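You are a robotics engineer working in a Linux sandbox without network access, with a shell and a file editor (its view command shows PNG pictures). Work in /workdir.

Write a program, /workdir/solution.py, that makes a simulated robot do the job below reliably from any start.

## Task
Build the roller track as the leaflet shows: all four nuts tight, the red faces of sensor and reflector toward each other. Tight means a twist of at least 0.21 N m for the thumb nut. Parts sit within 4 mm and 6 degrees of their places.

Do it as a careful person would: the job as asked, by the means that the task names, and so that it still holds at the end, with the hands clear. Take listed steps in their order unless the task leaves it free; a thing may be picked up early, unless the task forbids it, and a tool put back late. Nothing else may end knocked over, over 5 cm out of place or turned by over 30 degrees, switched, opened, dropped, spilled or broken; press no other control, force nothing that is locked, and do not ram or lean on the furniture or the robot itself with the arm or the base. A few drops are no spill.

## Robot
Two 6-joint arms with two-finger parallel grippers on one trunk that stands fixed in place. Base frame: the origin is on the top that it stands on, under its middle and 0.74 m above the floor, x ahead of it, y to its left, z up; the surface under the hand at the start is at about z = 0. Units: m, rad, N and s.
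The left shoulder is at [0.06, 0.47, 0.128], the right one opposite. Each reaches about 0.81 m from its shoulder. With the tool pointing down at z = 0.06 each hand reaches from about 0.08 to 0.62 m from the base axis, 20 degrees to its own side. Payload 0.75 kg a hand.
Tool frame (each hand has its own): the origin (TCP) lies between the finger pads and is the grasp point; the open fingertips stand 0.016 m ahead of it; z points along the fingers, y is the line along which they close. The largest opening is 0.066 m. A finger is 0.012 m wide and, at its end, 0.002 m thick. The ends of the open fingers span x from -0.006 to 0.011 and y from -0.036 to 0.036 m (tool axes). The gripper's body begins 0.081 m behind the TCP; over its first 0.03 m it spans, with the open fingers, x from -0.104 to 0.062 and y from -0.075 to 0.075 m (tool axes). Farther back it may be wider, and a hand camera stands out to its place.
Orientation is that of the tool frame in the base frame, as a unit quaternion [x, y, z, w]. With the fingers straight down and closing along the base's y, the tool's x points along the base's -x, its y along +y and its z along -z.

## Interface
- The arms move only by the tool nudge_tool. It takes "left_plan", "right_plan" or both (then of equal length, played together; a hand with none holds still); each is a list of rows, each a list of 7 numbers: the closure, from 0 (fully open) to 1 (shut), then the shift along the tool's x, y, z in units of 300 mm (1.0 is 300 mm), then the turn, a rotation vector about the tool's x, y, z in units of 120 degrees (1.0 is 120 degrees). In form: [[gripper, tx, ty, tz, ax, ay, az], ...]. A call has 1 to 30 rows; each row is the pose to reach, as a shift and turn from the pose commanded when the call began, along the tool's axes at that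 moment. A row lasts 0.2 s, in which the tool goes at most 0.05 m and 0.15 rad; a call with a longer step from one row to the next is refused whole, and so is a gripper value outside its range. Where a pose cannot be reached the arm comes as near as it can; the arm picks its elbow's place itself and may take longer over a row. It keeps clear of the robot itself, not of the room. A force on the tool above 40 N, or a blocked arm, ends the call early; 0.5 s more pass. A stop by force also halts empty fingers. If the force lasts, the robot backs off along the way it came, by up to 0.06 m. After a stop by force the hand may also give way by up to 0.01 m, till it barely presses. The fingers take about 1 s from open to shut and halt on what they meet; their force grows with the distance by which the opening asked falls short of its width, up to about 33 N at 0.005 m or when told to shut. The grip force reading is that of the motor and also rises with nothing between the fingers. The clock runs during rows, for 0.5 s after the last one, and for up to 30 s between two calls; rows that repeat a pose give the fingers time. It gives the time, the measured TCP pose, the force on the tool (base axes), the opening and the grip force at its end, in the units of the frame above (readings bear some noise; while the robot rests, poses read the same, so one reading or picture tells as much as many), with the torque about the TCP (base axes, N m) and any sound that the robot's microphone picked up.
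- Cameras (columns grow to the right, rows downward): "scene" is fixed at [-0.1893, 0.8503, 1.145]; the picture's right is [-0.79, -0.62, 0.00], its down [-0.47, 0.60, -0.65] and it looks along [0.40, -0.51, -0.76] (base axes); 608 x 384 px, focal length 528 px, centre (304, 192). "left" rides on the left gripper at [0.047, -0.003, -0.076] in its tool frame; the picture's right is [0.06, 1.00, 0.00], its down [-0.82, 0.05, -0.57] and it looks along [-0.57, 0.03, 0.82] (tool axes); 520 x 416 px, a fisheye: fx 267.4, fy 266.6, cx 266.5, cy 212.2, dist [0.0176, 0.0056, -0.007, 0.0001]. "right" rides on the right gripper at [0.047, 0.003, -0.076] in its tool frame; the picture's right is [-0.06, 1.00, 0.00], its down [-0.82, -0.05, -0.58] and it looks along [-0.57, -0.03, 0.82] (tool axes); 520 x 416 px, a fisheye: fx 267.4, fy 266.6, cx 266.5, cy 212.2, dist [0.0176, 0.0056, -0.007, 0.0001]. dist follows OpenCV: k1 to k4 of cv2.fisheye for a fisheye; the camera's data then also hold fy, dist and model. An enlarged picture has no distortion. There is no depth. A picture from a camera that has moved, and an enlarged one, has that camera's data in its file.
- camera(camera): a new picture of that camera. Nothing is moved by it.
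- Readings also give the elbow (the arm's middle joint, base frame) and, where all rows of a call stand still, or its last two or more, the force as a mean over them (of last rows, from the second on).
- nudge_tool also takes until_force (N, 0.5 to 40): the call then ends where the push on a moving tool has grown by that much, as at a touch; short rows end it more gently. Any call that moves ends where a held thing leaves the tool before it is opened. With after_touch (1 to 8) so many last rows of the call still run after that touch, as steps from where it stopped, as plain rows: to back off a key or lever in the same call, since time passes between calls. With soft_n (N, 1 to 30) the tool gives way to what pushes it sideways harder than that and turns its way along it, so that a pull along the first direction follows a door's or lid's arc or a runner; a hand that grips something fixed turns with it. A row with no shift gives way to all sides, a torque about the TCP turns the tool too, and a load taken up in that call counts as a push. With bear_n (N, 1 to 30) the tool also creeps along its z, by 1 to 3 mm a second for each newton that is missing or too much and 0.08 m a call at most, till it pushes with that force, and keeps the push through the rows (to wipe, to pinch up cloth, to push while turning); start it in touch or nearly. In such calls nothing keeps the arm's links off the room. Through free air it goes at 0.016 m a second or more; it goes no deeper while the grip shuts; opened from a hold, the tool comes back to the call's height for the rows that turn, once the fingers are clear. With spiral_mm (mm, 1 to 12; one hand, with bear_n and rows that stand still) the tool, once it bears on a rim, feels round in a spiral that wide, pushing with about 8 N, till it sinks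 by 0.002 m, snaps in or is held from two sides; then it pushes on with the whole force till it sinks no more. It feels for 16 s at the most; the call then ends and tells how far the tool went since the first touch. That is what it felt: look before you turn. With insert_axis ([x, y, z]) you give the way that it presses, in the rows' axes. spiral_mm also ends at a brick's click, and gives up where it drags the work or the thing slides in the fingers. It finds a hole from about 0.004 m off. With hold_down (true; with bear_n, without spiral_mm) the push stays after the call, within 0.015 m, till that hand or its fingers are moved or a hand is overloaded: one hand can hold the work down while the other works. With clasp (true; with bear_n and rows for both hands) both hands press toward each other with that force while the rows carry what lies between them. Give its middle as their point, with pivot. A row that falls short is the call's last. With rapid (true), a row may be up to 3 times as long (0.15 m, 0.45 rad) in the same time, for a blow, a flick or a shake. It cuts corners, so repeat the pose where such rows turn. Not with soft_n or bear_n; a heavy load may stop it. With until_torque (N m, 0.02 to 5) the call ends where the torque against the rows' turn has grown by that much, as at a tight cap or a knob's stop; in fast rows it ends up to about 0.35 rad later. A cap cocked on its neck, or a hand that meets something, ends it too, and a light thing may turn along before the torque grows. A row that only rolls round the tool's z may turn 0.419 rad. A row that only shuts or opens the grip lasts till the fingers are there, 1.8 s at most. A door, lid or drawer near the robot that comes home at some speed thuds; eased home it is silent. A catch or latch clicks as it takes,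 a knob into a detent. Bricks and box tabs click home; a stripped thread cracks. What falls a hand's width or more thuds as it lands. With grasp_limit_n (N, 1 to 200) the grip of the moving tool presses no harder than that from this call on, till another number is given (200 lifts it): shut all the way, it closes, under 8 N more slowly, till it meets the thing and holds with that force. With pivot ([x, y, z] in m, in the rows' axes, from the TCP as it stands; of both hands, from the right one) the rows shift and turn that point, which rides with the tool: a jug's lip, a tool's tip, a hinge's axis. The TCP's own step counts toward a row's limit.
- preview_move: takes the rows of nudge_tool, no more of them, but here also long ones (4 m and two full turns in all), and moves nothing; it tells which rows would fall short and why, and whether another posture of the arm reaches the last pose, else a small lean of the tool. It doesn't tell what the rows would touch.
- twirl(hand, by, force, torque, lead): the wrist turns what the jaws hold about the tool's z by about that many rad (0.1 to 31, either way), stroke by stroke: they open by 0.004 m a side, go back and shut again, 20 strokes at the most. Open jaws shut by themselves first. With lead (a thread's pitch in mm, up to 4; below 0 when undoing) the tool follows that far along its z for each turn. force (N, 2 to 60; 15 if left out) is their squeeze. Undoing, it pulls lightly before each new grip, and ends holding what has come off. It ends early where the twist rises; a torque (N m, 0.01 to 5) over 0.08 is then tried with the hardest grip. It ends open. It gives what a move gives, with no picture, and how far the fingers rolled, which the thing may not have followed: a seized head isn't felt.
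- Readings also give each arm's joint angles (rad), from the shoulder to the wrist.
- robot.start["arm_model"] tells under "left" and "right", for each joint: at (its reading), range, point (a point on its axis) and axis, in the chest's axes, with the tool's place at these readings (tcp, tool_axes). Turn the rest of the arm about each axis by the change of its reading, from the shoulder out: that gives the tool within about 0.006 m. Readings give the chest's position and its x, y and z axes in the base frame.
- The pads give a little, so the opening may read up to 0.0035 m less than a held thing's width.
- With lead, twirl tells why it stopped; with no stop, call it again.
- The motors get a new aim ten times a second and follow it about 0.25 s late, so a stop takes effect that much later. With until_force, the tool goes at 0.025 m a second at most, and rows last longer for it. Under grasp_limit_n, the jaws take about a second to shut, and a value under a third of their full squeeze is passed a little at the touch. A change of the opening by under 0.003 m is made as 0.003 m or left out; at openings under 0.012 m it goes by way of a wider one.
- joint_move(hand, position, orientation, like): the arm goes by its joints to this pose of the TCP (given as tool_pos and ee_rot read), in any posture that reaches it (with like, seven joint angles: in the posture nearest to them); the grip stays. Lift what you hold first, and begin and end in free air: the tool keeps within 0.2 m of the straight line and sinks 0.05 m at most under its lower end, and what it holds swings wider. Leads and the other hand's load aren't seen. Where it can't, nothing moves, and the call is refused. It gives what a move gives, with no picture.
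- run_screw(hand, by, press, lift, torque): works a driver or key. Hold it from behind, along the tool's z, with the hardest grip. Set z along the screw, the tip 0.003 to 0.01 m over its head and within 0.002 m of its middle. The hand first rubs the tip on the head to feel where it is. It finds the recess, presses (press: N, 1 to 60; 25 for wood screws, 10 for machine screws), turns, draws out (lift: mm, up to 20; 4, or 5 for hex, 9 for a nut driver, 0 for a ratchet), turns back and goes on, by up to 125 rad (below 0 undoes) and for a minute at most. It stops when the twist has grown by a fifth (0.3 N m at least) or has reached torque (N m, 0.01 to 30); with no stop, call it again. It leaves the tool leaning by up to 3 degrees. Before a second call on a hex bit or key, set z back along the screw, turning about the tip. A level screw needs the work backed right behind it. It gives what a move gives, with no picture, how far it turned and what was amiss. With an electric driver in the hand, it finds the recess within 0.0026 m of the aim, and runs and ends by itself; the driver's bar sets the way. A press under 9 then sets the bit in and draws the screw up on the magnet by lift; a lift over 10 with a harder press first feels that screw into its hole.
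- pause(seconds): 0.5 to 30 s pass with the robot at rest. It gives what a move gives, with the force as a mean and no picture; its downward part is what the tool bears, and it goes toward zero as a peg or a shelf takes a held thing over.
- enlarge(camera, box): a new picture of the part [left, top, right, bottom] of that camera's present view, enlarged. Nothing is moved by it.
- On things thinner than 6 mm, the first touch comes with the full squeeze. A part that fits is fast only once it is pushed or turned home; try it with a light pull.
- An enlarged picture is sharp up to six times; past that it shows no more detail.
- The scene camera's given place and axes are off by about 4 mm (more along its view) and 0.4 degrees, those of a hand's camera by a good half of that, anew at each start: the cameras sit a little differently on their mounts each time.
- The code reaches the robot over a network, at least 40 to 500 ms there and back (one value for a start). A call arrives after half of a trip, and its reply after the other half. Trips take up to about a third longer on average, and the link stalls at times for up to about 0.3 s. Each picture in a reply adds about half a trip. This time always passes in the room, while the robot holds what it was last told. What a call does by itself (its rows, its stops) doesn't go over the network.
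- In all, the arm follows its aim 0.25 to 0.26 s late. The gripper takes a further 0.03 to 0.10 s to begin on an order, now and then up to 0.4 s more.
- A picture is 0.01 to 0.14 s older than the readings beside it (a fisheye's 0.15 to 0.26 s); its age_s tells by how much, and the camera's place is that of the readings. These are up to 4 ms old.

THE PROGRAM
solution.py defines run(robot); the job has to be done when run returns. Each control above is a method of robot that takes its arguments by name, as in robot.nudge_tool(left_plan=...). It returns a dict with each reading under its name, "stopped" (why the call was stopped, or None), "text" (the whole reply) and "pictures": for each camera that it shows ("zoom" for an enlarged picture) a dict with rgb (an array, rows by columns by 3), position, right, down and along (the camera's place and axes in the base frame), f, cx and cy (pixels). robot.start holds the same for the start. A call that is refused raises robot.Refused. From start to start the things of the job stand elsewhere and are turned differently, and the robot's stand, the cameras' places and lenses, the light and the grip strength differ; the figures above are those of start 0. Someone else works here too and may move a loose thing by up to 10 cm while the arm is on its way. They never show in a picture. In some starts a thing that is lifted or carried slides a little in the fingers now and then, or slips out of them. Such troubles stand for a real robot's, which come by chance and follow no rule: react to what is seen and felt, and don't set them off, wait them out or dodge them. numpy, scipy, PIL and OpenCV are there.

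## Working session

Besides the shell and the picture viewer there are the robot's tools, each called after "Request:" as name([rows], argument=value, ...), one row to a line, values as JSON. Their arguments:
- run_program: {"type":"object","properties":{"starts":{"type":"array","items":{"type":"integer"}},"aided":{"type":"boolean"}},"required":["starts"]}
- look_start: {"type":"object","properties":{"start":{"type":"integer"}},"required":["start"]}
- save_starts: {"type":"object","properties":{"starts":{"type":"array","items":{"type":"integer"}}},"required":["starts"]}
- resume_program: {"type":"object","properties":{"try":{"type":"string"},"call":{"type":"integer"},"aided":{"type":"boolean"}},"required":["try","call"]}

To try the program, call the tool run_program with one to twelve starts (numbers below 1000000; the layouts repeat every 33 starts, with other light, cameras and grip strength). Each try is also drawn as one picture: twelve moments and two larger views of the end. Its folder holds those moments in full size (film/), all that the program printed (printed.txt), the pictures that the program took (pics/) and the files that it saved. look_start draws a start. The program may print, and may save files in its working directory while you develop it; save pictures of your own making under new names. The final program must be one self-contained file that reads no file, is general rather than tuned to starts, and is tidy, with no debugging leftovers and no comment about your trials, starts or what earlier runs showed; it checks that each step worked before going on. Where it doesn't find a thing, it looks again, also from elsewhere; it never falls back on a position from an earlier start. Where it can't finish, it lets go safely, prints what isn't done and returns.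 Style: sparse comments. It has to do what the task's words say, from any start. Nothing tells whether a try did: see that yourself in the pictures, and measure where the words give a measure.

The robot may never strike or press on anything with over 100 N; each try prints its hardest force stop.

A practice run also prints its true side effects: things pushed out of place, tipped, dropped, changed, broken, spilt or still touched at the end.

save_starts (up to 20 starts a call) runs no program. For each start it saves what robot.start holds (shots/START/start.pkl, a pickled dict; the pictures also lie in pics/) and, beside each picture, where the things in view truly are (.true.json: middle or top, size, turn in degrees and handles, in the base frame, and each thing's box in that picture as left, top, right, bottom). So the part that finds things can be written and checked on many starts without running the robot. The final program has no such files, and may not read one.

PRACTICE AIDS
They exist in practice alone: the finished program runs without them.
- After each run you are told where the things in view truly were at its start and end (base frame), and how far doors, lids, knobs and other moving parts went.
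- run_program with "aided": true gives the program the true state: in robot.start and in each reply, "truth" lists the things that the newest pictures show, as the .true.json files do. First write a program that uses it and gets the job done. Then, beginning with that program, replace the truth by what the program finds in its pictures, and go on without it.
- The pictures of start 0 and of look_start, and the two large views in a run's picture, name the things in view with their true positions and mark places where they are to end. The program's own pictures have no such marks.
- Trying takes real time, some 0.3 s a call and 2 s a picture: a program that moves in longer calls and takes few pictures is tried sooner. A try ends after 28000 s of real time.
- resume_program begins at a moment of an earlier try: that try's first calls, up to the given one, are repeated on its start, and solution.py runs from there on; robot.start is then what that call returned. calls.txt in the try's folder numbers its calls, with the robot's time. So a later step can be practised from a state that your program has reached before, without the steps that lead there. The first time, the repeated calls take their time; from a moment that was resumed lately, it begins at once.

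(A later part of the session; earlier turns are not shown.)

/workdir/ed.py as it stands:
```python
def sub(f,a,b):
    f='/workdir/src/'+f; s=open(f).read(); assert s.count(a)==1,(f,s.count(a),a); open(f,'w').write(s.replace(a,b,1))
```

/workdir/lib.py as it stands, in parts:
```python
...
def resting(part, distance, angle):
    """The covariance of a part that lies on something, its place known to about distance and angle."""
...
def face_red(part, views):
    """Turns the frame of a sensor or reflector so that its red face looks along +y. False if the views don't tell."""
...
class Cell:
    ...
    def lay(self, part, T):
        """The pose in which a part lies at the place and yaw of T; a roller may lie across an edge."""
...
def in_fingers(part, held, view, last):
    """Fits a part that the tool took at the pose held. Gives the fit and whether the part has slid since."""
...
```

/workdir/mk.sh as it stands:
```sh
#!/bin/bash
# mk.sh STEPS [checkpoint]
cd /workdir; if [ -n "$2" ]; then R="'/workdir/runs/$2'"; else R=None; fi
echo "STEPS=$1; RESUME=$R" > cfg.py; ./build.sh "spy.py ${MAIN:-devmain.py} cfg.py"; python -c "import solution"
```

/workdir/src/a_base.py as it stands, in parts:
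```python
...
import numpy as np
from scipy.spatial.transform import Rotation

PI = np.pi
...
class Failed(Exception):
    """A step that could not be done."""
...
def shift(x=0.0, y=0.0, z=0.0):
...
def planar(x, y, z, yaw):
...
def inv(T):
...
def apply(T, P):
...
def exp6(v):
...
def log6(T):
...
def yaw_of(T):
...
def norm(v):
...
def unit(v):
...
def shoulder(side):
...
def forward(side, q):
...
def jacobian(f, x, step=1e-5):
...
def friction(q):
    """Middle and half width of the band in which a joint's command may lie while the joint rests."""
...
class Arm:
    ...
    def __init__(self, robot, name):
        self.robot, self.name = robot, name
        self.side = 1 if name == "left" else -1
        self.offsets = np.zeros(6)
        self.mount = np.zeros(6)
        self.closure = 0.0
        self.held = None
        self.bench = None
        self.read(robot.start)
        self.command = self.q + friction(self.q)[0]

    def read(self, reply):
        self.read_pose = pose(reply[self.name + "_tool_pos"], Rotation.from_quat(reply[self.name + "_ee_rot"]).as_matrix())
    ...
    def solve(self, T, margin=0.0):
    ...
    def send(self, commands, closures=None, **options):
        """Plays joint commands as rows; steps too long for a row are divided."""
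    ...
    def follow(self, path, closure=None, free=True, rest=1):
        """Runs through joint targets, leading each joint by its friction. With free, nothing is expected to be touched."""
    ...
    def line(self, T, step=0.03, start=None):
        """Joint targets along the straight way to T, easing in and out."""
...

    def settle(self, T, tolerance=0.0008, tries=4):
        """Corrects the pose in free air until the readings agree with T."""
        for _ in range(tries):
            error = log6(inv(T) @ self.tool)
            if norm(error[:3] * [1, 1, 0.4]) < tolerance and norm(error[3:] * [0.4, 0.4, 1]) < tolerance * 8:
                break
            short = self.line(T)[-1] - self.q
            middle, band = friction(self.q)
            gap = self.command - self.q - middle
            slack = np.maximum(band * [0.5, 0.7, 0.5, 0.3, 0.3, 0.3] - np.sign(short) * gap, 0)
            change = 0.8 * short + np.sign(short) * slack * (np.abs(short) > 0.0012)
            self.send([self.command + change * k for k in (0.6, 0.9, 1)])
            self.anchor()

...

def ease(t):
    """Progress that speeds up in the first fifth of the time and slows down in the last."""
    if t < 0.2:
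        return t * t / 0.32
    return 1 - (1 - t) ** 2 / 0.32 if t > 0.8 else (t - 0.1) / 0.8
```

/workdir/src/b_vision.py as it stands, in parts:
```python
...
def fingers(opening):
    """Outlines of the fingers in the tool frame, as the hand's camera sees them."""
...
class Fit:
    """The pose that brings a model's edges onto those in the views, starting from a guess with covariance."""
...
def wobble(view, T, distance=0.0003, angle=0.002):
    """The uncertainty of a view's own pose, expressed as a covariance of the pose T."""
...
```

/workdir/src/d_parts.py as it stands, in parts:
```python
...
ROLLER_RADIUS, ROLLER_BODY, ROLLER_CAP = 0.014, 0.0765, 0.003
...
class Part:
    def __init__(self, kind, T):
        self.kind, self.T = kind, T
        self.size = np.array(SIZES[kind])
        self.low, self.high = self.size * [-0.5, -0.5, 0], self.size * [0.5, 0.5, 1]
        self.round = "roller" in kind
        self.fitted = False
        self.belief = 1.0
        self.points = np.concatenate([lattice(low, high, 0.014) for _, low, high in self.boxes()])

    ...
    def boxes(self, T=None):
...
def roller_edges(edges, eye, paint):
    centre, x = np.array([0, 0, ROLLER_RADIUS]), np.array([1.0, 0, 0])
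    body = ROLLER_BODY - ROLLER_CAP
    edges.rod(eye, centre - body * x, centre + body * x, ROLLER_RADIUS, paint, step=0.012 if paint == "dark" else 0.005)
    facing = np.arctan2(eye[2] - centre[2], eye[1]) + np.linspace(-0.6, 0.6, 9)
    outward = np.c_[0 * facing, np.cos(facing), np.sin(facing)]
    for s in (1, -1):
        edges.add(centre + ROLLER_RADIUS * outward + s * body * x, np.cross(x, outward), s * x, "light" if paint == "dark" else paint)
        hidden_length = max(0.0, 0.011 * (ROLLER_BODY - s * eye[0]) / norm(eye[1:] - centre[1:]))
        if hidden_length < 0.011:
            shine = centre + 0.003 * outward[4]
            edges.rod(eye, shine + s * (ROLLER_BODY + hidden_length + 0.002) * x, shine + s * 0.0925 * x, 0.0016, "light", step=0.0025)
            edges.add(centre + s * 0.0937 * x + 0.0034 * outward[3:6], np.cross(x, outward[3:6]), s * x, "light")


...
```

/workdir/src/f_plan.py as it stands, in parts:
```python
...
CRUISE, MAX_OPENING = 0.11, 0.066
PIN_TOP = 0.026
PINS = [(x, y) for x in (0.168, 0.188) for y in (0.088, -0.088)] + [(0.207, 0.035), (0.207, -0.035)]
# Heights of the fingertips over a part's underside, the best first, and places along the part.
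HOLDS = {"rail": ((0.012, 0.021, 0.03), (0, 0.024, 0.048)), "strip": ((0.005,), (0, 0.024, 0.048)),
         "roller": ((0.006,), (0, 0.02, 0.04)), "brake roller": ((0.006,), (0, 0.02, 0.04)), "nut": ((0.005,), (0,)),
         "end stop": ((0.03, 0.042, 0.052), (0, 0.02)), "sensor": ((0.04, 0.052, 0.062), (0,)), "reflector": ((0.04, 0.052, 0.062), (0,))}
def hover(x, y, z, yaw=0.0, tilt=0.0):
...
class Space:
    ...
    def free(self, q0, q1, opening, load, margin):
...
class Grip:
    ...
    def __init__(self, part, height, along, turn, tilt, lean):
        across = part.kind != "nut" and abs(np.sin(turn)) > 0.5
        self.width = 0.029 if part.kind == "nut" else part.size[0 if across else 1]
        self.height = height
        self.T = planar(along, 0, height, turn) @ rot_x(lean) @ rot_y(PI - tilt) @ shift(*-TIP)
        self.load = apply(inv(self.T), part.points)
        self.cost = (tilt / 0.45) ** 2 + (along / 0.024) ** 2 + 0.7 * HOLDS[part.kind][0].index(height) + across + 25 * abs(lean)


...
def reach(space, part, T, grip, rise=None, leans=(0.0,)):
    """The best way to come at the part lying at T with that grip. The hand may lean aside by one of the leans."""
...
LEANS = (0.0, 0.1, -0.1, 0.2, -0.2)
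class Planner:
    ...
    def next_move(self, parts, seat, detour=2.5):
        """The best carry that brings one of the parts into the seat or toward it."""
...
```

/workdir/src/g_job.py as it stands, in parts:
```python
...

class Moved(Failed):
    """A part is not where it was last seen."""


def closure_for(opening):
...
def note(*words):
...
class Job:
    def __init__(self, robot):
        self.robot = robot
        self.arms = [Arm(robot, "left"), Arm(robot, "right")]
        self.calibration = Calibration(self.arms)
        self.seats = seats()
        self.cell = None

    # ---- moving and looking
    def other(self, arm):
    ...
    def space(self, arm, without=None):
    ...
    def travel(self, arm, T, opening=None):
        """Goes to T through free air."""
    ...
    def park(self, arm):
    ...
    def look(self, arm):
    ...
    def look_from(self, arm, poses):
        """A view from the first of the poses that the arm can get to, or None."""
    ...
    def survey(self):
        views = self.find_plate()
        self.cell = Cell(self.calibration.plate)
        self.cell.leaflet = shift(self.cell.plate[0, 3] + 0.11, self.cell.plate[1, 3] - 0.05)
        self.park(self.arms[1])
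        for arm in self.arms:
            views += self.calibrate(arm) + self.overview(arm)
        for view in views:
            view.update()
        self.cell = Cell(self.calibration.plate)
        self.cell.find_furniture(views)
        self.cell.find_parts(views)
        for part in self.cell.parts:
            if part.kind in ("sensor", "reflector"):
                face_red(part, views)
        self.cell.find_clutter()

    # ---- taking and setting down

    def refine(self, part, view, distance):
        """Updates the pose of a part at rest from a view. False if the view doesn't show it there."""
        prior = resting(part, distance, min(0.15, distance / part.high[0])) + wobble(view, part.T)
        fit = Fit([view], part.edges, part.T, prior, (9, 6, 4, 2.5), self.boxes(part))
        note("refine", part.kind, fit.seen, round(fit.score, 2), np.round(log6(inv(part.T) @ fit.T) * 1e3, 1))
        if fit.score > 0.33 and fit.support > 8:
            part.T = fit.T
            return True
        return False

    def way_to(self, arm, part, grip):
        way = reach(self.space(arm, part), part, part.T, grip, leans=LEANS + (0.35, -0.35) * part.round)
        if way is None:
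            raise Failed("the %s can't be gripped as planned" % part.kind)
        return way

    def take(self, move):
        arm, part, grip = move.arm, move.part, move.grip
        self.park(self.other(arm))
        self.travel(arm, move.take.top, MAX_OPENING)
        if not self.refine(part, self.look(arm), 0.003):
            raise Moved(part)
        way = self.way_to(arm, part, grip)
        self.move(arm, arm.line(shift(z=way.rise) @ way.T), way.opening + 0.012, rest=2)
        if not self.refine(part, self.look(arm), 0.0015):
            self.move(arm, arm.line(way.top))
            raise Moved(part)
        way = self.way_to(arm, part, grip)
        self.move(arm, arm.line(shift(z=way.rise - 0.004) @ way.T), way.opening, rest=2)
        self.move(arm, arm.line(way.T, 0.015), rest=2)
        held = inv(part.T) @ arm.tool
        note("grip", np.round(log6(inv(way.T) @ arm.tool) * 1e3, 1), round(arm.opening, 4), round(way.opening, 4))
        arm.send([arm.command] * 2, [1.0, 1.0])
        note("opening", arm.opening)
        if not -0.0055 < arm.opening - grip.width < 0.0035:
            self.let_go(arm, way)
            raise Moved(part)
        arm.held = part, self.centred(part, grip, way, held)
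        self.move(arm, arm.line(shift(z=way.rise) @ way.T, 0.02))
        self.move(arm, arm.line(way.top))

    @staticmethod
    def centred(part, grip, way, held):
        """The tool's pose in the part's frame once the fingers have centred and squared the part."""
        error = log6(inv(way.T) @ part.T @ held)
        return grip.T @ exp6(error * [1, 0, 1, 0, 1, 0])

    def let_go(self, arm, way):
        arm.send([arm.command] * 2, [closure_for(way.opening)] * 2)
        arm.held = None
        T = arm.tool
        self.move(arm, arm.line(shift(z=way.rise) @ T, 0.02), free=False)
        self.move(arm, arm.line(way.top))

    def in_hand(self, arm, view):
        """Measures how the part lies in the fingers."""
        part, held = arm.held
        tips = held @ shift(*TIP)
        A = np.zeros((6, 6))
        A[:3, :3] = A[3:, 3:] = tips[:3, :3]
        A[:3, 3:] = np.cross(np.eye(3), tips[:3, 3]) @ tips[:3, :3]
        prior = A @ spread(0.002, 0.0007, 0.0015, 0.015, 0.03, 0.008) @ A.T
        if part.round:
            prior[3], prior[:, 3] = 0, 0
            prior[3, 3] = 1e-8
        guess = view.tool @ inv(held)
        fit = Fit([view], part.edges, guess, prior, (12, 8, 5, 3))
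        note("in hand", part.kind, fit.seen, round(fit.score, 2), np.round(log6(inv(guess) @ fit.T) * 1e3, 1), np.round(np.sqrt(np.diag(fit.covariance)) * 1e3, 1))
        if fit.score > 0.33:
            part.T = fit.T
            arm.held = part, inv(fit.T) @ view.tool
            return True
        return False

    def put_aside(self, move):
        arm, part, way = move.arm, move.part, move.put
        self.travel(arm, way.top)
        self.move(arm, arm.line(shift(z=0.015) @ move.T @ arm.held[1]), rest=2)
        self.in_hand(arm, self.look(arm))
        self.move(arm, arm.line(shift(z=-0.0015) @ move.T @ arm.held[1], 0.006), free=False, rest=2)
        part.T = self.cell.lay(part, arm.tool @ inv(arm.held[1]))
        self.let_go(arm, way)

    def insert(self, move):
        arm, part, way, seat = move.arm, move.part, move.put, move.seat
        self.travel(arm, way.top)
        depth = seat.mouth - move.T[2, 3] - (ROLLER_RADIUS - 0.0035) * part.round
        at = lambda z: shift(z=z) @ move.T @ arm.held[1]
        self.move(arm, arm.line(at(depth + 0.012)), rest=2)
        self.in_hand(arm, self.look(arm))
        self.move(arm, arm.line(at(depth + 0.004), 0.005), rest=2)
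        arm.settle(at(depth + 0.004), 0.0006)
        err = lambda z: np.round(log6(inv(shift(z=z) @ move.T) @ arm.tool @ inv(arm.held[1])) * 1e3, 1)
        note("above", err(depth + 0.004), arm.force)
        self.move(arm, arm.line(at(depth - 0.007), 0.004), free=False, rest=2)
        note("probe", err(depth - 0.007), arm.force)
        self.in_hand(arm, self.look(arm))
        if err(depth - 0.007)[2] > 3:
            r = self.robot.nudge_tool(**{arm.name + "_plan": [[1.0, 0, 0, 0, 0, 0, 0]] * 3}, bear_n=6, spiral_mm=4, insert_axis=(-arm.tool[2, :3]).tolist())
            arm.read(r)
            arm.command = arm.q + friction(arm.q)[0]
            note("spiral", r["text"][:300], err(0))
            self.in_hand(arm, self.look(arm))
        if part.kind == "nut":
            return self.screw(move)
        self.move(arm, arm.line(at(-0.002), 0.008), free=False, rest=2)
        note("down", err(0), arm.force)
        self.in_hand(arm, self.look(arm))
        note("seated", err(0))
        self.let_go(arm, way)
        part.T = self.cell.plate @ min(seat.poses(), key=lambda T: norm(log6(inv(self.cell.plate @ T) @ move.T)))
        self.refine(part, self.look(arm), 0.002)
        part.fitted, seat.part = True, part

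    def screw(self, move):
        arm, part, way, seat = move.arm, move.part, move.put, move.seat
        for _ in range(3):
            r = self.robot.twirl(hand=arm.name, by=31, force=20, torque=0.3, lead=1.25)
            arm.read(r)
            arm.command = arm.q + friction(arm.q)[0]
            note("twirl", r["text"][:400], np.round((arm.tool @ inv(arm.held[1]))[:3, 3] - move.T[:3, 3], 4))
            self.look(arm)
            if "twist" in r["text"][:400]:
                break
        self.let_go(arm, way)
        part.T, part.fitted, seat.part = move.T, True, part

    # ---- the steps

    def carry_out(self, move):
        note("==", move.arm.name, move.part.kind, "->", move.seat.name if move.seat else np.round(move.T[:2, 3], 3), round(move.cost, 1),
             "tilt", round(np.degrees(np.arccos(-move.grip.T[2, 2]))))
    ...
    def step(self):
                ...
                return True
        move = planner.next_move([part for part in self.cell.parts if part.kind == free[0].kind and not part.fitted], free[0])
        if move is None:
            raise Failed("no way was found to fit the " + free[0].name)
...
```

```bash
cd /workdir && python - <<'E'
from ed import sub
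s=open('src/a_base.py').read()
a=s.index('    def settle(self'); b=s.index('def ease(t)')
s=s[:a]+'''    def approach(self, T, point, lever):
        """Comes down to T with each joint turning one way only, so that its friction stays the same."""
        goal = self.line(T)[-1]
        rise = self.line(shift(z=0.01) @ T)[-1] - goal
        self.sense = np.where(rise > 0, -1, 1)
        back = -self.sense * np.maximum(np.abs(rise), 0.008)
        stopped = self.follow([goal + k * back for k in (1.8, 1.8, 1.5, 1.2, 1.0)])
        self.aim = self.q
        for k in (0.5, 0.2, 0.0):
            stopped = stopped or self.creep(forward(self.side, goal + k * back + self.offsets), point, lever)
        return stopped

    def creep(self, T, point, lever):
        """Goes on toward T as the approach did. Most of all, it keeps a point of the tool and the yaw in line."""
        goal = self.line(T)[-1]

        def error(q):
            tool = forward(self.side, q + self.offsets)
            turn = log6(tool @ inv(T))[3:]
            return np.r_[apply(tool, point) * [1, 1, 0.35], turn * [0.05, 0.05, lever], 0.02 * q]
        J = jacobian(error, goal)
        change = self.sense * nnls(J * self.sense, J @ (goal - self.aim))[0]
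        n = int(norm(T[:3, 3] - self.tool[:3, 3]) / 0.004) + 2
        stopped = self.send([self.command + change * min(1, (i + 1) / n) for i in range(n + 1)])
        self.aim = 0.4 * (self.aim + change) + 0.6 * self.q
        return stopped

    def relax(self):
        """Takes the command to lie amid the friction band, as after a control that moved the tool by itself."""
        self.command = self.q + friction(self.q)[0]


'''+s[b:]
s=s.replace('from scipy.spatial.transform','from scipy.optimize import nnls\nfrom scipy.spatial.transform')
s=s.replace("        self.bench = None\n        self.read(robot.start)\n        self.command = self.q + friction(self.q)[0]\n","        self.bench = None\n        self.sense = self.aim = None\n        self.read(robot.start)\n        self.relax()\n")
open('src/a_base.py','w').write(s)
sub('f_plan.py','''"roller": ((0.006,), (0, 0.02, 0.04)), "brake roller": ((0.006,), (0, 0.02, 0.04)),''','''"roller": ((0.006,), (0, 0.03, 0.045)), "brake roller": ((0.006,), (0, 0.03, 0.045)),''')
sub('f_plan.py','''        self.cost = (tilt / 0.45) ** 2 + (along / 0.024) ** 2 + 0.7 * HOLDS[part.kind][0].index(height) + across + 25 * abs(lean)
''','''        self.cost = (tilt / 0.45) ** 2 + 0.7 * HOLDS[part.kind][0].index(height) + across + 25 * abs(lean)
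        if part.round:
            caps = unit(apply(inv(self.T), [(-ROLLER_BODY, 0, 0.028), (ROLLER_BODY, 0, 0.028)]) - CAMERA)
            self.cost += (along / 0.05) ** 2 + 1.5 * ((caps @ SIGHT)[caps[:, 0].argmax()] < np.cos(0.72))
        else:
            self.cost += (along / 0.024) ** 2
''')
sub('f_plan.py','PIN_TOP = 0.026\n','CAMERA, SIGHT = np.array([0.047, 0, -0.076]), np.array([-0.57, 0, 0.82])\nPIN_TOP = 0.026\n')
sub('d_parts.py','''paint, step=0.012 if paint == "dark" else 0.005)''','''"any" if paint == "dark" and norm(eye) < 0.2 else paint,
              step=0.012 if paint == "dark" and norm(eye) > 0.2 else 0.005)''')
sub('d_parts.py',"        self.fitted = False\n","        self.fitted = self.faced = False\n")
s=open('src/g_job.py').read()
a=s.index('    # ---- taking and setting down')
s=s[:a]+'''    # ---- taking and setting down

    def refine(self, part, view, distance):
        """Updates the pose of a part at rest from a view. False if the view doesn't show it there."""
        prior = resting(part, distance, min(0.15, distance / part.high[0])) + wobble(view, part.T)
        fit = Fit([view], part.edges, part.T, prior, (9, 6, 4, 2.5), self.boxes(part))
        note("refine", part.kind, fit.seen, round(fit.score, 2), np.round(log6(inv(part.T) @ fit.T) * 1e3, 1))
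        if fit.score > 0.25 and fit.support > 8:
            part.T = fit.T
            return True
        return False

    def read_face(self, arm, part):
        """Looks at a sensor or reflector from the side to tell which face is the red one."""
        for distance in (0.07, 0.1, 0.13):
            poses = [planar(*part.T[:2, 3], 0, yaw_of(part.T) + side + turn) @ hover(-distance, 0, z, 0, tilt)
                     for tilt in (0, 0.3, 0.6) for turn in (0, 0.6, -0.6) for side in (PI / 2, -PI / 2) for z in (0.13, 0.17)]
            view = None if part.faced else self.look_from(arm, poses)
            part.faced = part.faced or bool(view and self.refine(part, view, 0.003) and face_red(part, [view]))
        if not part.faced:
            raise Moved(part)

    def way_to(self, arm, part, grip):
        way = reach(self.space(arm, part), part, part.T, grip, leans=LEANS + (0.35, -0.35) * part.round)
        if way is None:
            raise Failed("the %s can't be gripped as planned" % part.kind)
        return way

    def take(self, move):
        arm, part, grip = move.arm, move.part, move.grip
        self.park(self.other(arm))
        self.travel(arm, move.take.top, MAX_OPENING)
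        if not self.refine(part, self.look(arm), 0.003):
            raise Moved(part)
        way = self.way_to(arm, part, grip)
        self.move(arm, arm.line(shift(z=way.rise) @ way.T), way.opening + 0.012, rest=2)
        if not self.refine(part, self.look(arm), 0.0015):
            self.move(arm, arm.line(way.top))
            raise Moved(part)
        way = self.way_to(arm, part, grip)
        self.move(arm, arm.line(shift(z=way.rise - 0.004) @ way.T), way.opening, rest=2)
        self.move(arm, arm.line(way.T, 0.015), rest=2)
        error = log6(inv(way.T) @ arm.tool)
        arm.send([arm.command] * 2, [1.0, 1.0])
        note("grip", np.round(error * 1e3, 1), np.round(log6(inv(way.T) @ arm.tool) * 1e3, 1), arm.opening)
        if not -0.0055 < arm.opening - grip.width < 0.0035:
            self.let_go(arm, way)
            raise Moved(part)
        self.taken = grip.T @ exp6(error * [1, 0, 1, 0, 1, 0])
        arm.held = part, self.taken
        self.move(arm, arm.line(shift(z=way.rise) @ way.T, 0.02))
        self.move(arm, arm.line(way.top), rest=2)
        self.in_hand(arm)

    def let_go(self, arm, way):
        arm.send([arm.command] * 2, [closure_for(way.opening)] * 2)
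        arm.held = None
        T = arm.tool
        self.move(arm, arm.line(shift(z=way.rise) @ T, 0.02), free=False)
        self.move(arm, arm.line(way.top), MAX_OPENING, rest=2)

    def in_hand(self, arm):
        """Measures how the part lies in the fingers."""
        (part, held), view = arm.held, self.look(arm)
        fit, slid = in_fingers(part, self.taken, view, held)
        note("in hand", part.kind, fit.seen, round(fit.score, 2), "SLID" * slid, np.round(log6(self.taken @ inv(view.tool) @ fit.T) * 1e3, 1))
        if fit.score > 0.3:
            arm.held = part, inv(fit.T) @ view.tool
            self.taken = arm.held[1] if slid else self.taken
        part.T = view.tool @ inv(arm.held[1])
        return view

    def carry(self, move):
        """Brings the part over its place."""
        arm = move.arm
        T = move.put.top @ inv(move.grip.T) @ arm.held[1]
        self.travel(arm, T if arm.solve(T, 0.02) is not None else move.put.top)

    def put_aside(self, move):
        arm, part, way = move.arm, move.part, move.put
        self.carry(move)
        self.in_hand(arm)
        self.move(arm, arm.line(shift(z=0.012) @ move.T @ arm.held[1]), rest=2)
        self.in_hand(arm)
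        self.move(arm, arm.line(shift(z=-0.0015) @ move.T @ arm.held[1], 0.006), free=False, rest=2)
        part.T = self.cell.lay(part, arm.tool @ inv(arm.held[1]))
        self.let_go(arm, way)

    # ---- fitting

    def sight(self, move):
        """Measures the held part and the plate in one view. Gives the pose that the part is to get, in that view's terms."""
        view, plate = self.in_hand(move.arm), self.cell.plate
        fit = Fit([view], plate_edges, plate, wobble(view, plate, 0.001, 0.003), (5, 3, 2), self.boxes())
        note("  plate", fit.seen, round(fit.score, 2), np.round(((fit.T @ inv(plate) @ move.T)[:3, 3] - move.T[:3, 3]) * 1e3, 1))
        return fit.T @ inv(plate) @ move.T if fit.support > 20 and fit.score > 0.5 else move.T

    def enter(self, move, offset):
        """Lowers the held part from above its seat, level by level. False if it hangs on the way."""
        arm, part = move.arm, move.part
        depth = move.seat.mouth - move.T[2, 3]
        ends = np.outer([1, -1], [0.9 * part.high[0], 0, 0])
        self.move(arm, arm.line(shift(z=depth + 0.02) @ move.T @ arm.held[1]), free=False, rest=2)
        goal = self.sight(move)

        def target(z):
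            return shift(z=z) @ goal @ offset @ arm.held[1], inv(arm.held[1])[:3, 3], max(0.03, part.high[0])
        arm.approach(*target(depth + 0.003))
        note("  above", np.round(apply(inv(shift(z=depth) @ goal) @ arm.tool @ inv(arm.held[1]), ends) - ends, 4).ravel() * 1e3)
        for level in LEVELS[part.kind]:
            z = max(depth - level, -0.0015)
            if arm.creep(*target(z)):
                return False
            goal = self.sight(move)
            heights = apply(inv(goal) @ part.T, ends)[:, 2]
            note("  level", level, np.round(apply(inv(shift(z=z) @ goal) @ part.T, ends) - ends, 4).ravel() * 1e3, arm.force)
            if heights.max() > max(z, 0) + 0.0035:
                return False
        return True

    def insert(self, move):
        arm, part, seat = move.arm, move.part, move.seat
        self.carry(move)
        if not any(self.enter(move, shift(x / 1000, y / 1000)) for x, y in TRIES):
            raise Failed("the %s doesn't go into its place" % seat.name)
        if part.kind == "nut":
            self.screw(move)
        self.let_go(arm, move.put)
        part.T = self.cell.plate @ min(seat.poses(), key=lambda T: norm(log6(inv(self.cell.plate @ T) @ move.T)))
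        self.refine(part, self.look(arm), 0.002)
        part.fitted, seat.part = True, part

    def screw(self, move):
        arm = move.arm
        for _ in range(4):
            r = self.robot.twirl(hand=arm.name, by=31, force=20, torque=0.3, lead=1.25)
            arm.read(r)
            arm.relax()
            note("twirl", r["text"].split("time_s")[0][:400], np.round((arm.tool @ inv(arm.held[1]))[:3, 3] - move.T[:3, 3], 4))
            self.look(arm)
            if "twist" in r["text"][:400]:
                break

'''+s[s.index('    # ---- the steps'):]
s=s.replace('''class Moved(Failed):''','''# How far below the mouth of its seat a part is checked on its way down, and the offsets (mm) with which it is tried.
LEVELS = {"rail": (0.007, 0.013, 0.04, 0.08), "strip": (0.007, 0.013, 0.08), "roller": (0.007, 0.017, 0.08), "brake roller": (0.007, 0.017, 0.08),
          "nut": (0.002,), "end stop": (0.007, 0.08), "sensor": (0.007, 0.08), "reflector": (0.007, 0.08)}
TRIES = ((0, 0), (0, 0), (1.3, 0), (-1.3, 0), (0, 1.2), (0, -1.2), (2.6, 0), (-2.6, 0), (1.3, 1.5), (-1.3, -1.5), (1.3, -1.5), (-1.3, 1.5))


class Moved(Failed):''')
s=s.replace("        self.cell = None\n","        self.cell = self.taken = None\n")
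s=s.replace('''            if part.kind in ("sensor", "reflector"):
                face_red(part, views)''','''            part.faced = part.kind not in ("sensor", "reflector") or face_red(part, views)''')
s=s.replace('''        move = planner.next_move([part for part in self.cell.parts if part.kind == free[0].kind and not part.fitted], free[0])
''','''        parts = [part for part in self.cell.parts if part.kind == free[0].kind and not part.fitted]
        for part in parts:
            if not part.faced:
                arm = min(self.arms, key=lambda arm: norm(shoulder(arm.side) - part.middle))
                self.park(self.other(arm))
                self.read_face(arm, part)
        move = planner.next_move(parts, free[0])
''')
open('src/g_job.py','w').write(s)
E
./mk.sh 40
```

```text
(no output)
```

Request:
run_program(starts=[6], aided=true)

```text
start 6: the program ran to its end; ended at 1746 s after 627 calls; force stops 0; side effects: none; picture: runs/021_start6/film.png
truly, at the start (base frame, m): slotted rail middle [0.354, 0.154, 0.02], turned 0.0 degrees; guide strip middle [0.402, 0.242, 0.008], turned 1.0 degrees; slotted rail middle [0.444, 0.203, 0.02], turned -179.0 degrees; guide strip middle [0.372, 0.287, 0.008], turned -1.0 degrees; plain roller middle [0.3, -0.452, 0.024], turned -93.0 degrees; plain roller middle [0.232, -0.615, 0.014], turned 82.0 degrees; plain roller middle [0.595, -0.376, 0.014], turned -87.0 degrees; brake roller middle [0.305, -0.356, 0.024], turned -93.0 degrees; plain roller middle [0.302, -0.404, 0.024], turned -93.0 degrees; light sensor middle [0.497, 0.369, 0.038], turned -102.0 degrees; reflector middle [0.403, 0.379, 0.038], turned -139.0 degrees; end stop middle [0.316, 0.357, 0.031], turned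 71.0 degrees; thumb nut middle [0.607, -0.469, 0.009], turned -127.0 degrees; thumb nut middle [0.477, -0.222, 0.009], turned -97.0 degrees; thumb nut middle [0.507, -0.441, 0.009], turned -5.0 degrees; roller cradle middle [0.302, -0.404, 0.014], turned -93.0 degrees
truly, at the end (base frame, m): slotted rail middle [0.262, -0.052, 0.032], turned -90.0 degrees; guide strip middle [0.262, -0.052, 0.06], turned -90.0 degrees; slotted rail middle [0.439, -0.052, 0.032], turned 90.0 degrees; guide strip middle [0.439, -0.052, 0.06], turned 90.0 degrees; plain roller middle [0.35, -0.004, 0.042], turned -90.0 degrees; plain roller middle [0.35, 0.044, 0.042], turned 90.0 degrees; plain roller middle [0.352, -0.147, 0.042], turned -90.0 degrees; brake roller middle [0.352, -0.099, 0.042], turned 90.0 degrees; plain roller middle [0.352, -0.052, 0.042], turned -90.0 degrees; light sensor middle [0.497, 0.369, 0.038], turned -102.0 degrees; reflector middle [0.403, 0.379, 0.038], turned -139.0 degrees; end stop middle [0.316, 0.357, 0.031], turned 71.0 degrees; thumb nut middle [0.262, 0.073, 0.084], turned 123.0 degrees; thumb nut middle [0.262, -0.177, 0.079], turned 16.0 degrees; thumb nut middle [0.438, -0.177, 0.083], turned 125.0 degrees; thumb nut middle [0.438, 0.073, 0.083], turned 157.0 degrees
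EXC Refused('row 10 steps farther than a row can; nothing moved')
calls 627 pics 193 t 1746.0
```

```bash
cd /workdir; awk '$1<330' runs/021_start6/log.txt | grep -v "plate\|refine" | sed 's/  */ /g' | cut -c1-130 | head -120
```

```text
55 parts 16
55 == left rail -> far rail 3.6 tilt 35
62 grip [-0.8 0.7 0.2 -1.8 -1.3 -1.4] [-0.5 -0.1 0.2 2.4 -1.5 -0.7] 0.0178
65 in hand rail 140 0.61 [ 1. 0.1 -0. -1.8 -9.5 0.6]
68 in hand rail 140 0.78 [ 0.9 0.1 -0.2 -1.1 -7.1 0.6]
72 above [ 0.4 -1. -1.1 0.4 -0.3 0.2]
74 in hand rail 138 0.79 [ 1. -0.1 -0.6 -1.8 1.9 -2. ]
74 level 0.007 [2.6 0.2 5.8 2.6 0.7 5.5] [ 10.2 -10.1 4.4]
76 in hand rail 139 0.79 [ 0.7 0.1 0.1 -2.7 -3.3 -2.8]
80 above [1.1 1.9 3. 1.1 0.7 2.3]
82 in hand rail 140 0.76 [ 0.9 0.1 -0.6 -3.4 6.3 -1.7]
82 level 0.007 [2.1 3.5 5.7 2.1 1.1 5.4] [ 7.7 -8.4 6.3]
84 in hand rail 141 0.77 [ 0.7 -0. -0.3 -0.9 4.1 -2.5]
88 above [ 0.7 -1.4 1. 0.7 -1.3 2. ]
90 in hand rail 141 0.8 [ 0.5 0.1 -0.2 -3.2 13.2 -0.8]
90 level 0.007 [3.5 1.2 5.9 3.5 0.2 5.5] [ 1. -0.4 2.6]
92 in hand rail 144 0.77 [ 1. 0.2 -0.4 -3.1 7.9 1.1]
96 above [-1.3 -0.2 2.8 -1.3 0.4 2.7]
98 in hand rail 141 0.79 [ 0.6 0. -0.6 -2.7 13.5 -0.7]
98 level 0.007 [-0.1 0.5 4.9 -0.1 0.4 4.6] [ 7.5 -6.6 4.6]
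100 in hand rail 142 0.78 [ 0.6 0.1 -0.1 -1.2 17. -0.4]
104 above [0.5 1.1 1.1 0.5 1.5 2. ]
106 in hand rail 142 0.76 [ 0.4 -0.1 -0.1 -1. 22.7 -2.2]
106 level 0.007 [2.4 1.3 5.9 2.4 2.8 5.5] [ 6.5 -5.7 4.9]
108 in hand rail 141 0.77 [ 0.5 0.1 -0.2 -3.3 21.8 -1.5]
112 above [-0.1 -0.5 3. -0.1 -1.3 3.1]
114 in hand rail 139 0.76 [ 0.1 0.1 -0.6 -3. 26.8 -2.6]
114 level 0.007 [-0.3 -1. 2.7 -0.3 -0.6 2.9] [-3.4 5.4 -0.7]
116 in hand rail 138 0.76 [ 0.3 -0.1 -0.2 0.7 27.3 -0.6]
116 level 0.013 [-0.5 -0.5 1.2 -0.5 -0.3 1.3] [-0.5 0.7 0.9]
118 in hand rail 142 0.78 [ 0.4 0.1 -0.5 -0.3 25.3 -1.4]
118 level 0.04 [-0.5 -0.2 2.2 -0.5 -0.1 2.5] [1.5 0.8 1.5]
120 in hand rail 142 0.72 [ 0.4 0.1 -0.3 -1. 24.8 -0.4]
120 level 0.08 [-0.5 -0.1 2. -0.5 -0.3 1.5] [ 1.9 -1.5 1.1]
124 == left rail -> near rail 0.5 tilt 16
131 grip [ 0.5 -0.4 0.9 -5.4 4.9 -4.1] [ 0.5 -0.4 1. -3.9 4.9 -4.5] 0.0178
134 in hand rail 151 0.67 [ 0.2 0.1 -0.1 -3.1 -3. -2.8]
137 in hand rail 151 0.71 [ 0.7 0.1 -0.2 -1.3 -5.8 -4.3]
141 above [-0.9 0.9 0.8 -0.9 0.6 1.3]
143 in hand rail 150 0.68 [ 0.7 0.2 -0.3 -5.9 -4. -5. ]
143 level 0.007 [-0.1 -0.9 1.1 -0.1 -0.3 1.6] [ 0.1 4.6 -1.1]
145 in hand rail 150 0.7 [ 0.6 0.1 -0. -4. -0. -4.9]
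145 level 0.013 [ 0.4 0.6 0. 0.4 -0.2 0.1] [ 2.9 -5.9 5.2]
147 in hand rail 150 0.8 [ 0.4 0.1 0.1 -5.4 -0.1 -1.9]
147 level 0.04 [ 0.7 -0.3 3.1 0.7 -0.2 1.9] [ 1. -1.5 0.6]
149 in hand rail 149 0.71 [ 0. 0.1 0.2 2.6 2.2 -0.3]
149 level 0.08 [ 0. -0.1 1.2 0. -0.3 1.4] [-0.5 1.2 4.9]
153 == right roller -> roller 1 1.3 tilt 16
161 grip [-0. -2.4 0.8 1.1 -3.2 1. ] [ 0.8 -2.1 1.4 -1. 0.5 1.1] 0.0271
164 in hand roller 75 0.68 [-0.9 -0. 0.7 -0. 15.7 0.1]
168 in hand roller 75 0.6 [ -0.4 -0. -0.3 -0. -25.8 1.7]
172 above [0.1 0.3 1.7 0.1 0.3 1.8]
174 in hand roller 75 0.69 [ -0. -0.1 -0.1 -0. -27.5 2.7]
174 level 0.007 [-0.1 -0.5 1.3 -0.1 -1.6 1. ] [0.6 1.7 2.8]
176 in hand roller 75 0.76 [ -0.5 -0.3 -0.2 -0. -28.3 3.3]
176 level 0.017 [ 0.3 -0.2 -0.9 0.3 -0.1 -1.3] [ -3.3 -10. -0.9]
178 in hand roller 75 0.72 [ -0.2 -0.3 -0.9 -0. -36.4 4.3]
178 level 0.08 [ 0.3 0.1 1.6 0.4 -0. 0.5] [ 3.4 10.2 7.2]
182 == right roller -> roller 2 0.9 tilt 0
189 grip [-1.2 -0.2 -0.9 -2.3 2. 2.5] [-1.5 -0.3 -0.8 -5.9 0.4 -1.4] 0.0273
192 in hand roller 76 0.81 [-0.1 -0.1 0.8 0. -5.2 3.4]
195 in hand roller 75 0.71 [ 0.3 0.1 0.2 0. -3.1 -0.8]
199 above [0.4 1.3 2.7 0.4 1.1 2.6]
201 in hand roller 75 0.66 [ 0.1 0.1 0.2 -0. -5.8 3.3]
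201 level 0.007 [-1.4 -2.4 2.4 -1.4 -3.4 2.9] [0.5 1.6 2.2]
203 in hand roller 75 0.73 [ 0.2 -0.2 0.3 0. -3.8 4.3]
203 level 0.017 [-0.5 0. -2. -0.5 -0.1 -1.2] [3.6 4.3 2.1]
205 in hand roller 75 0.68 [ 0.3 -0.1 0.3 0. -6.1 4.4]
205 level 0.08 [-0.8 -0.3 2.3 -0.8 -0.5 3.3] [2. 0.2 3.1]
209 == right roller -> roller 3 0.5 tilt 0
216 grip [-1.8 0.7 0.5 1.5 -3.5 -7.4] [ -2.2 0.6 0.8 1.1 -5.4 -11.5] 0.0273
219 in hand roller 73 0.84 [ 0.2 0.2 1. 0. 1. -10.4]
222 in hand roller 72 0.7 [ 0.3 0.3 0.7 0. 7.3 -10.8]
226 above [-0.2 1. 2.6 -0.2 1. 2.4]
228 in hand roller 73 0.64 [ 0.2 0.5 0.5 -0. 1.3 -8.9]
228 level 0.007 [-1.5 0.3 1.1 -1.5 -0.2 0.3] [0.5 0.8 2.6]
230 in hand roller 72 0.72 [ 0.2 0.2 0.5 -0. 1.7 -8.3]
230 level 0.017 [-0.8 -0.1 0.6 -0.8 0.2 -0.9] [0.8 0.8 2.9]
232 in hand roller 73 0.66 [ 0.4 0.4 0.7 0. 6.5 -9.4]
232 level 0.08 [-1. 0.3 1.4 -1. 0.7 1. ] [0. 1.3 4.2]
236 == right brake roller -> roller 4 0.4 tilt 0
243 grip [-1.2 -0.9 -1.3 -2.7 -3. -1.3] [-0.8 -1. -0.4 -0.8 -0.9 -3.3] 0.0273
246 in hand brake roller 75 0.79 [-0.6 -0.2 0.8 0. 4.2 2.1]
250 in hand brake roller 75 0.76 [-1. 0.6 1.1 0. -0.5 3. ]
254 above [-1. -1.8 1.7 -1. -1.8 1.9]
256 in hand brake roller 75 0.76 [-0.8 0.7 0.8 -0. -4.3 1.3]
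256 level 0.007 [0.1 2.1 1.7 0.1 1.5 0.7] [1.6 2. 1.7]
258 in hand brake roller 75 0.76 [-1. 0.7 1. -0. -6.3 0.8]
258 level 0.017 [-0.9 1.8 3.7 -0.9 1.6 2.6] [1.5 0.9 6.4]
260 in hand brake roller 75 0.72 [-1.1 0.8 0.3 0. 0.9 -2.1]
264 above [-0.5 0.4 2. -0.5 -0.2 2.2]
266 in hand brake roller 75 0.74 [-0.9 0.6 0.4 0. -2.5 -1.3]
266 level 0.007 [-0. 0.8 1.2 -0. -0. 0.5] [0.9 1. 1.4]
268 in hand brake roller 75 0.73 [-1.5 0.6 0.6 0. 1.6 -3.7]
268 level 0.017 [-1.7 -0.2 -1.3 -1.7 -0.1 0.4] [-0.8 -0.8 1.4]
270 in hand brake roller 76 0.74 [-0.9 0.9 0.6 0. -3. -1.2]
270 level 0.08 [1.1 0.8 1.3 1.1 1. 1.2] [ 0.7 -1.2 4.3]
274 == right roller -> roller 5 1.5 tilt 25
282 grip [ 2.6 -1.5 0.6 -0.5 1.7 -2.5] [ 3.5 -1.1 1.9 -2.9 5.6 -3.9] 0.0273
285 in hand roller 76 0.36 SLID [ 0.8 0. -3.4 -0. 100.8 3.4]
288 in hand roller 77 0.47 [-0.1 0. 0.4 -0. -5.5 -0. ]
292 above [0.7 2.7 5.1 0.7 2.2 4.1]
294 in hand roller 76 0.58 [-0.3 -0.2 -0.2 0. 6.9 -0.3]
294 level 0.007 [-0.6 -0.2 0.3 -0.6 0.1 1.9] [0.1 2.3 3.4]
296 in hand roller 74 0.66 [-0.4 0.1 -1.9 0. 50.1 0.4]
296 level 0.017 [ 0.5 0.1 -5.7 0.7 0.2 2.2] [0.3 0.8 3.4]
298 in hand roller 73 0.63 SLID [ -2.3 -0.3 -3.8 -0. 107.2 -15.3]
298 level 0.08 [3.1 0.3 1.9 3.2 0.3 8.5] [-0.4 0.4 16.1]
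300 in hand roller 72 0.55 [-0. -0.3 -0.6 -0. 34.1 -1.9]
304 above [ 0.5 -0.5 2.3 0.5 -0.6 2.3]
306 in hand roller 72 0.53 [-0.2 0.2 -1. -0. 39.9 0. ]
306 level 0.007 [1. 1.5 0.5 1. 0.8 1.3] [-0.5 1.8 3.3]
308 in hand roller 72 0.57 [-0.1 -0.2 -1.1 0. 43.4 -0.4]
308 level 0.017 [ 2.1 2.1 6.9 2.1 -0.3 5.6] [-0.9 1.8 10.1]
310 in hand roller 71 0.53 [ 0.2 -0.4 -0.1 -0. 29.4 -8.3]
314 above [0.7 1.2 3.7 0.7 1.1 3.6]
316 in hand roller 72 0.56 [-0.3 -0.3 -1.8 0. 53. -0.2]
316 level 0.007 [-0.2 2.6 -2.8 -0.1 0.5 1.1] [-0.1 0.2 3.3]
318 in hand roller 71 0.53 [-0.2 0. -1.4 0. 55. -0.3]
318 level 0.017 [3.4 3.7 7.5 3.5 0.4 5.9] [-1.4 -1.8 13.7]
```

```bash
cd /workdir && sed -n '/nut -> /,$p' runs/021_start6/log.txt | grep -v "plate" | sed 's/  */ /g' | cut -c1-330 | head -48; tail -12 runs/021_start6/log.txt | cut -c1-200
```

```text
481 == right nut -> [ 0.2 -0. ] 3.0 tilt 0
484 refine nut 56 0.94 [ 1.1 -0.8 0.2 -0.1 0. -5.2]
486 refine nut 56 0.69 [-1.5 0.6 0.2 0.1 0.4 1.2]
489 grip [-0.9 -0.2 0.7 0.7 1.6 -2.4] [-0.7 0. 1.1 -2.8 2.2 -4.4] 0.0307
492 in hand nut 45 0.69 [ 0.3 0. 1. -0.3 -0.7 0.2]
494 in hand nut 46 0.69 [ 0.1 0.2 1.1 -0.2 8.1 -0.4]
496 in hand nut 45 0.72 [ 0. 0.1 1.2 -0.5 6.5 0.2]
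500 == left nut -> nut 1 0.5 tilt 8
503 refine nut 55 0.97 [-0.2 1. 0.2 0.1 0.1 4.8]
505 refine nut 55 0.85 [-0.5 0.2 0.2 0. -0.1 -4.7]
508 grip [-1.1 0. 0.3 -0.9 -0.2 5.5] [-1.3 0.3 1.1 -3.2 -0.3 1.5] 0.0307
511 in hand nut 47 0.73 [-0. 0.1 0.6 -0.1 -0.4 0.4]
514 in hand nut 47 0.78 [-0.3 0.2 0.2 -1.7 -7.3 1.1]
518 above [0.9 0.4 3.6 0.9 0.4 3.6]
520 in hand nut 48 0.78 [ 0.2 0.2 0.4 -1.3 -8.2 0.7]
520 level 0.002 [-0.4 0.3 1.4 -0.4 0.3 1.5] [ 3. -3.9 6.8]
521 twirl [ 0. -0. 0.]
523 ! twirl the arm has no room for the strokes
523 twirl [ 0. -0. 0.]
525 ! twirl the arm has no room for the strokes
525 twirl [ 0. -0. 0.]
527 ! twirl the arm has no room for the strokes
527 twirl [ 0. -0. 0.]
533 refine nut 55 0.28 [ 1.9 0.9 0. 0.1 -0.2 -27. ]
533 == right nut -> nut 2 0.0 tilt 0
536 refine nut 57 0.9 [-0.3 -0.2 0.2 -0. 0.1 4.2]
538 refine nut 56 0.61 [ -0.3 0.2 0.3 0. 0. -13.2]
541 grip [ 0.1 -0.7 -0.8 4. 1.9 -8.6] [ 0.2 -0.7 -0.7 4.3 2.1 -8.1] 0.0307
544 in hand nut 46 0.65 [-0.2 -0.2 0.7 0.9 5.6 -1.5]
547 in hand nut 45 0.75 [-0.4 -0.4 0.7 2. -3.2 -1.6]
551 above [ 0.5 -0.9 2. 0.5 -1. 1.9]
553 in hand nut 45 0.81 [-0. -0.2 0.6 1.6 -9. -1.6]
553 level 0.002 [-1.5 -0.1 0.1 -1.5 -0. 0.1] [1.6 2. 3.9]
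554 ! twirl the arm has no room for the strokes
554 twirl [0. 0. 0.]
556 ! twirl the arm has no room for the strokes
556 twirl [0. 0. 0.]
558 twirl [0. 0. 0.]
560 ! twirl the arm has no room for the strokes
560 twirl [0. 0. 0.]
565 refine nut 56 0.18 [ 0.9 -0.6 0. -0.1 -0.1 11.3]
565 == right nut -> nut 3 1.1 tilt 16
567 refine nut 55 0.91 [ 0.1 -0.8 0.2 -0.1 -0. -17.8]
569 refine nut 53 0.74 [-0.6 0.2 0.6 0. -0.4 9.7]
572 grip [-0.5 1.7 -2.1 -2.2 0.7 4.8] [ 0.1 0.8 -1.8 0.3 1. 6.6] 0.0307
575 in hand nut 48 0.71 [-0.1 -0.1 0.8 -1.1 -8.6 1.4]
578 in hand nut 48 0.96 [ 0.3 -0. 0.6 -1.2 -14.5 1.7]
582 above [-0.3 0.6 2. -0.3 0.5 2. ]
    stopped = self.send(commands, None if closure is None else [closure] * len(commands))
  File "solution.py", line 183, in send
    reply = self.robot.nudge_tool(**{self.name + "_plan": plan}, **options)
  File "solution.py", line 1669, in call
    r=f(**kw); s.t=r.get('time_s',s.t)
           ~~~~~~~~~~~~^^
Refused: row 10 steps farther than a row can; nothing moved
```

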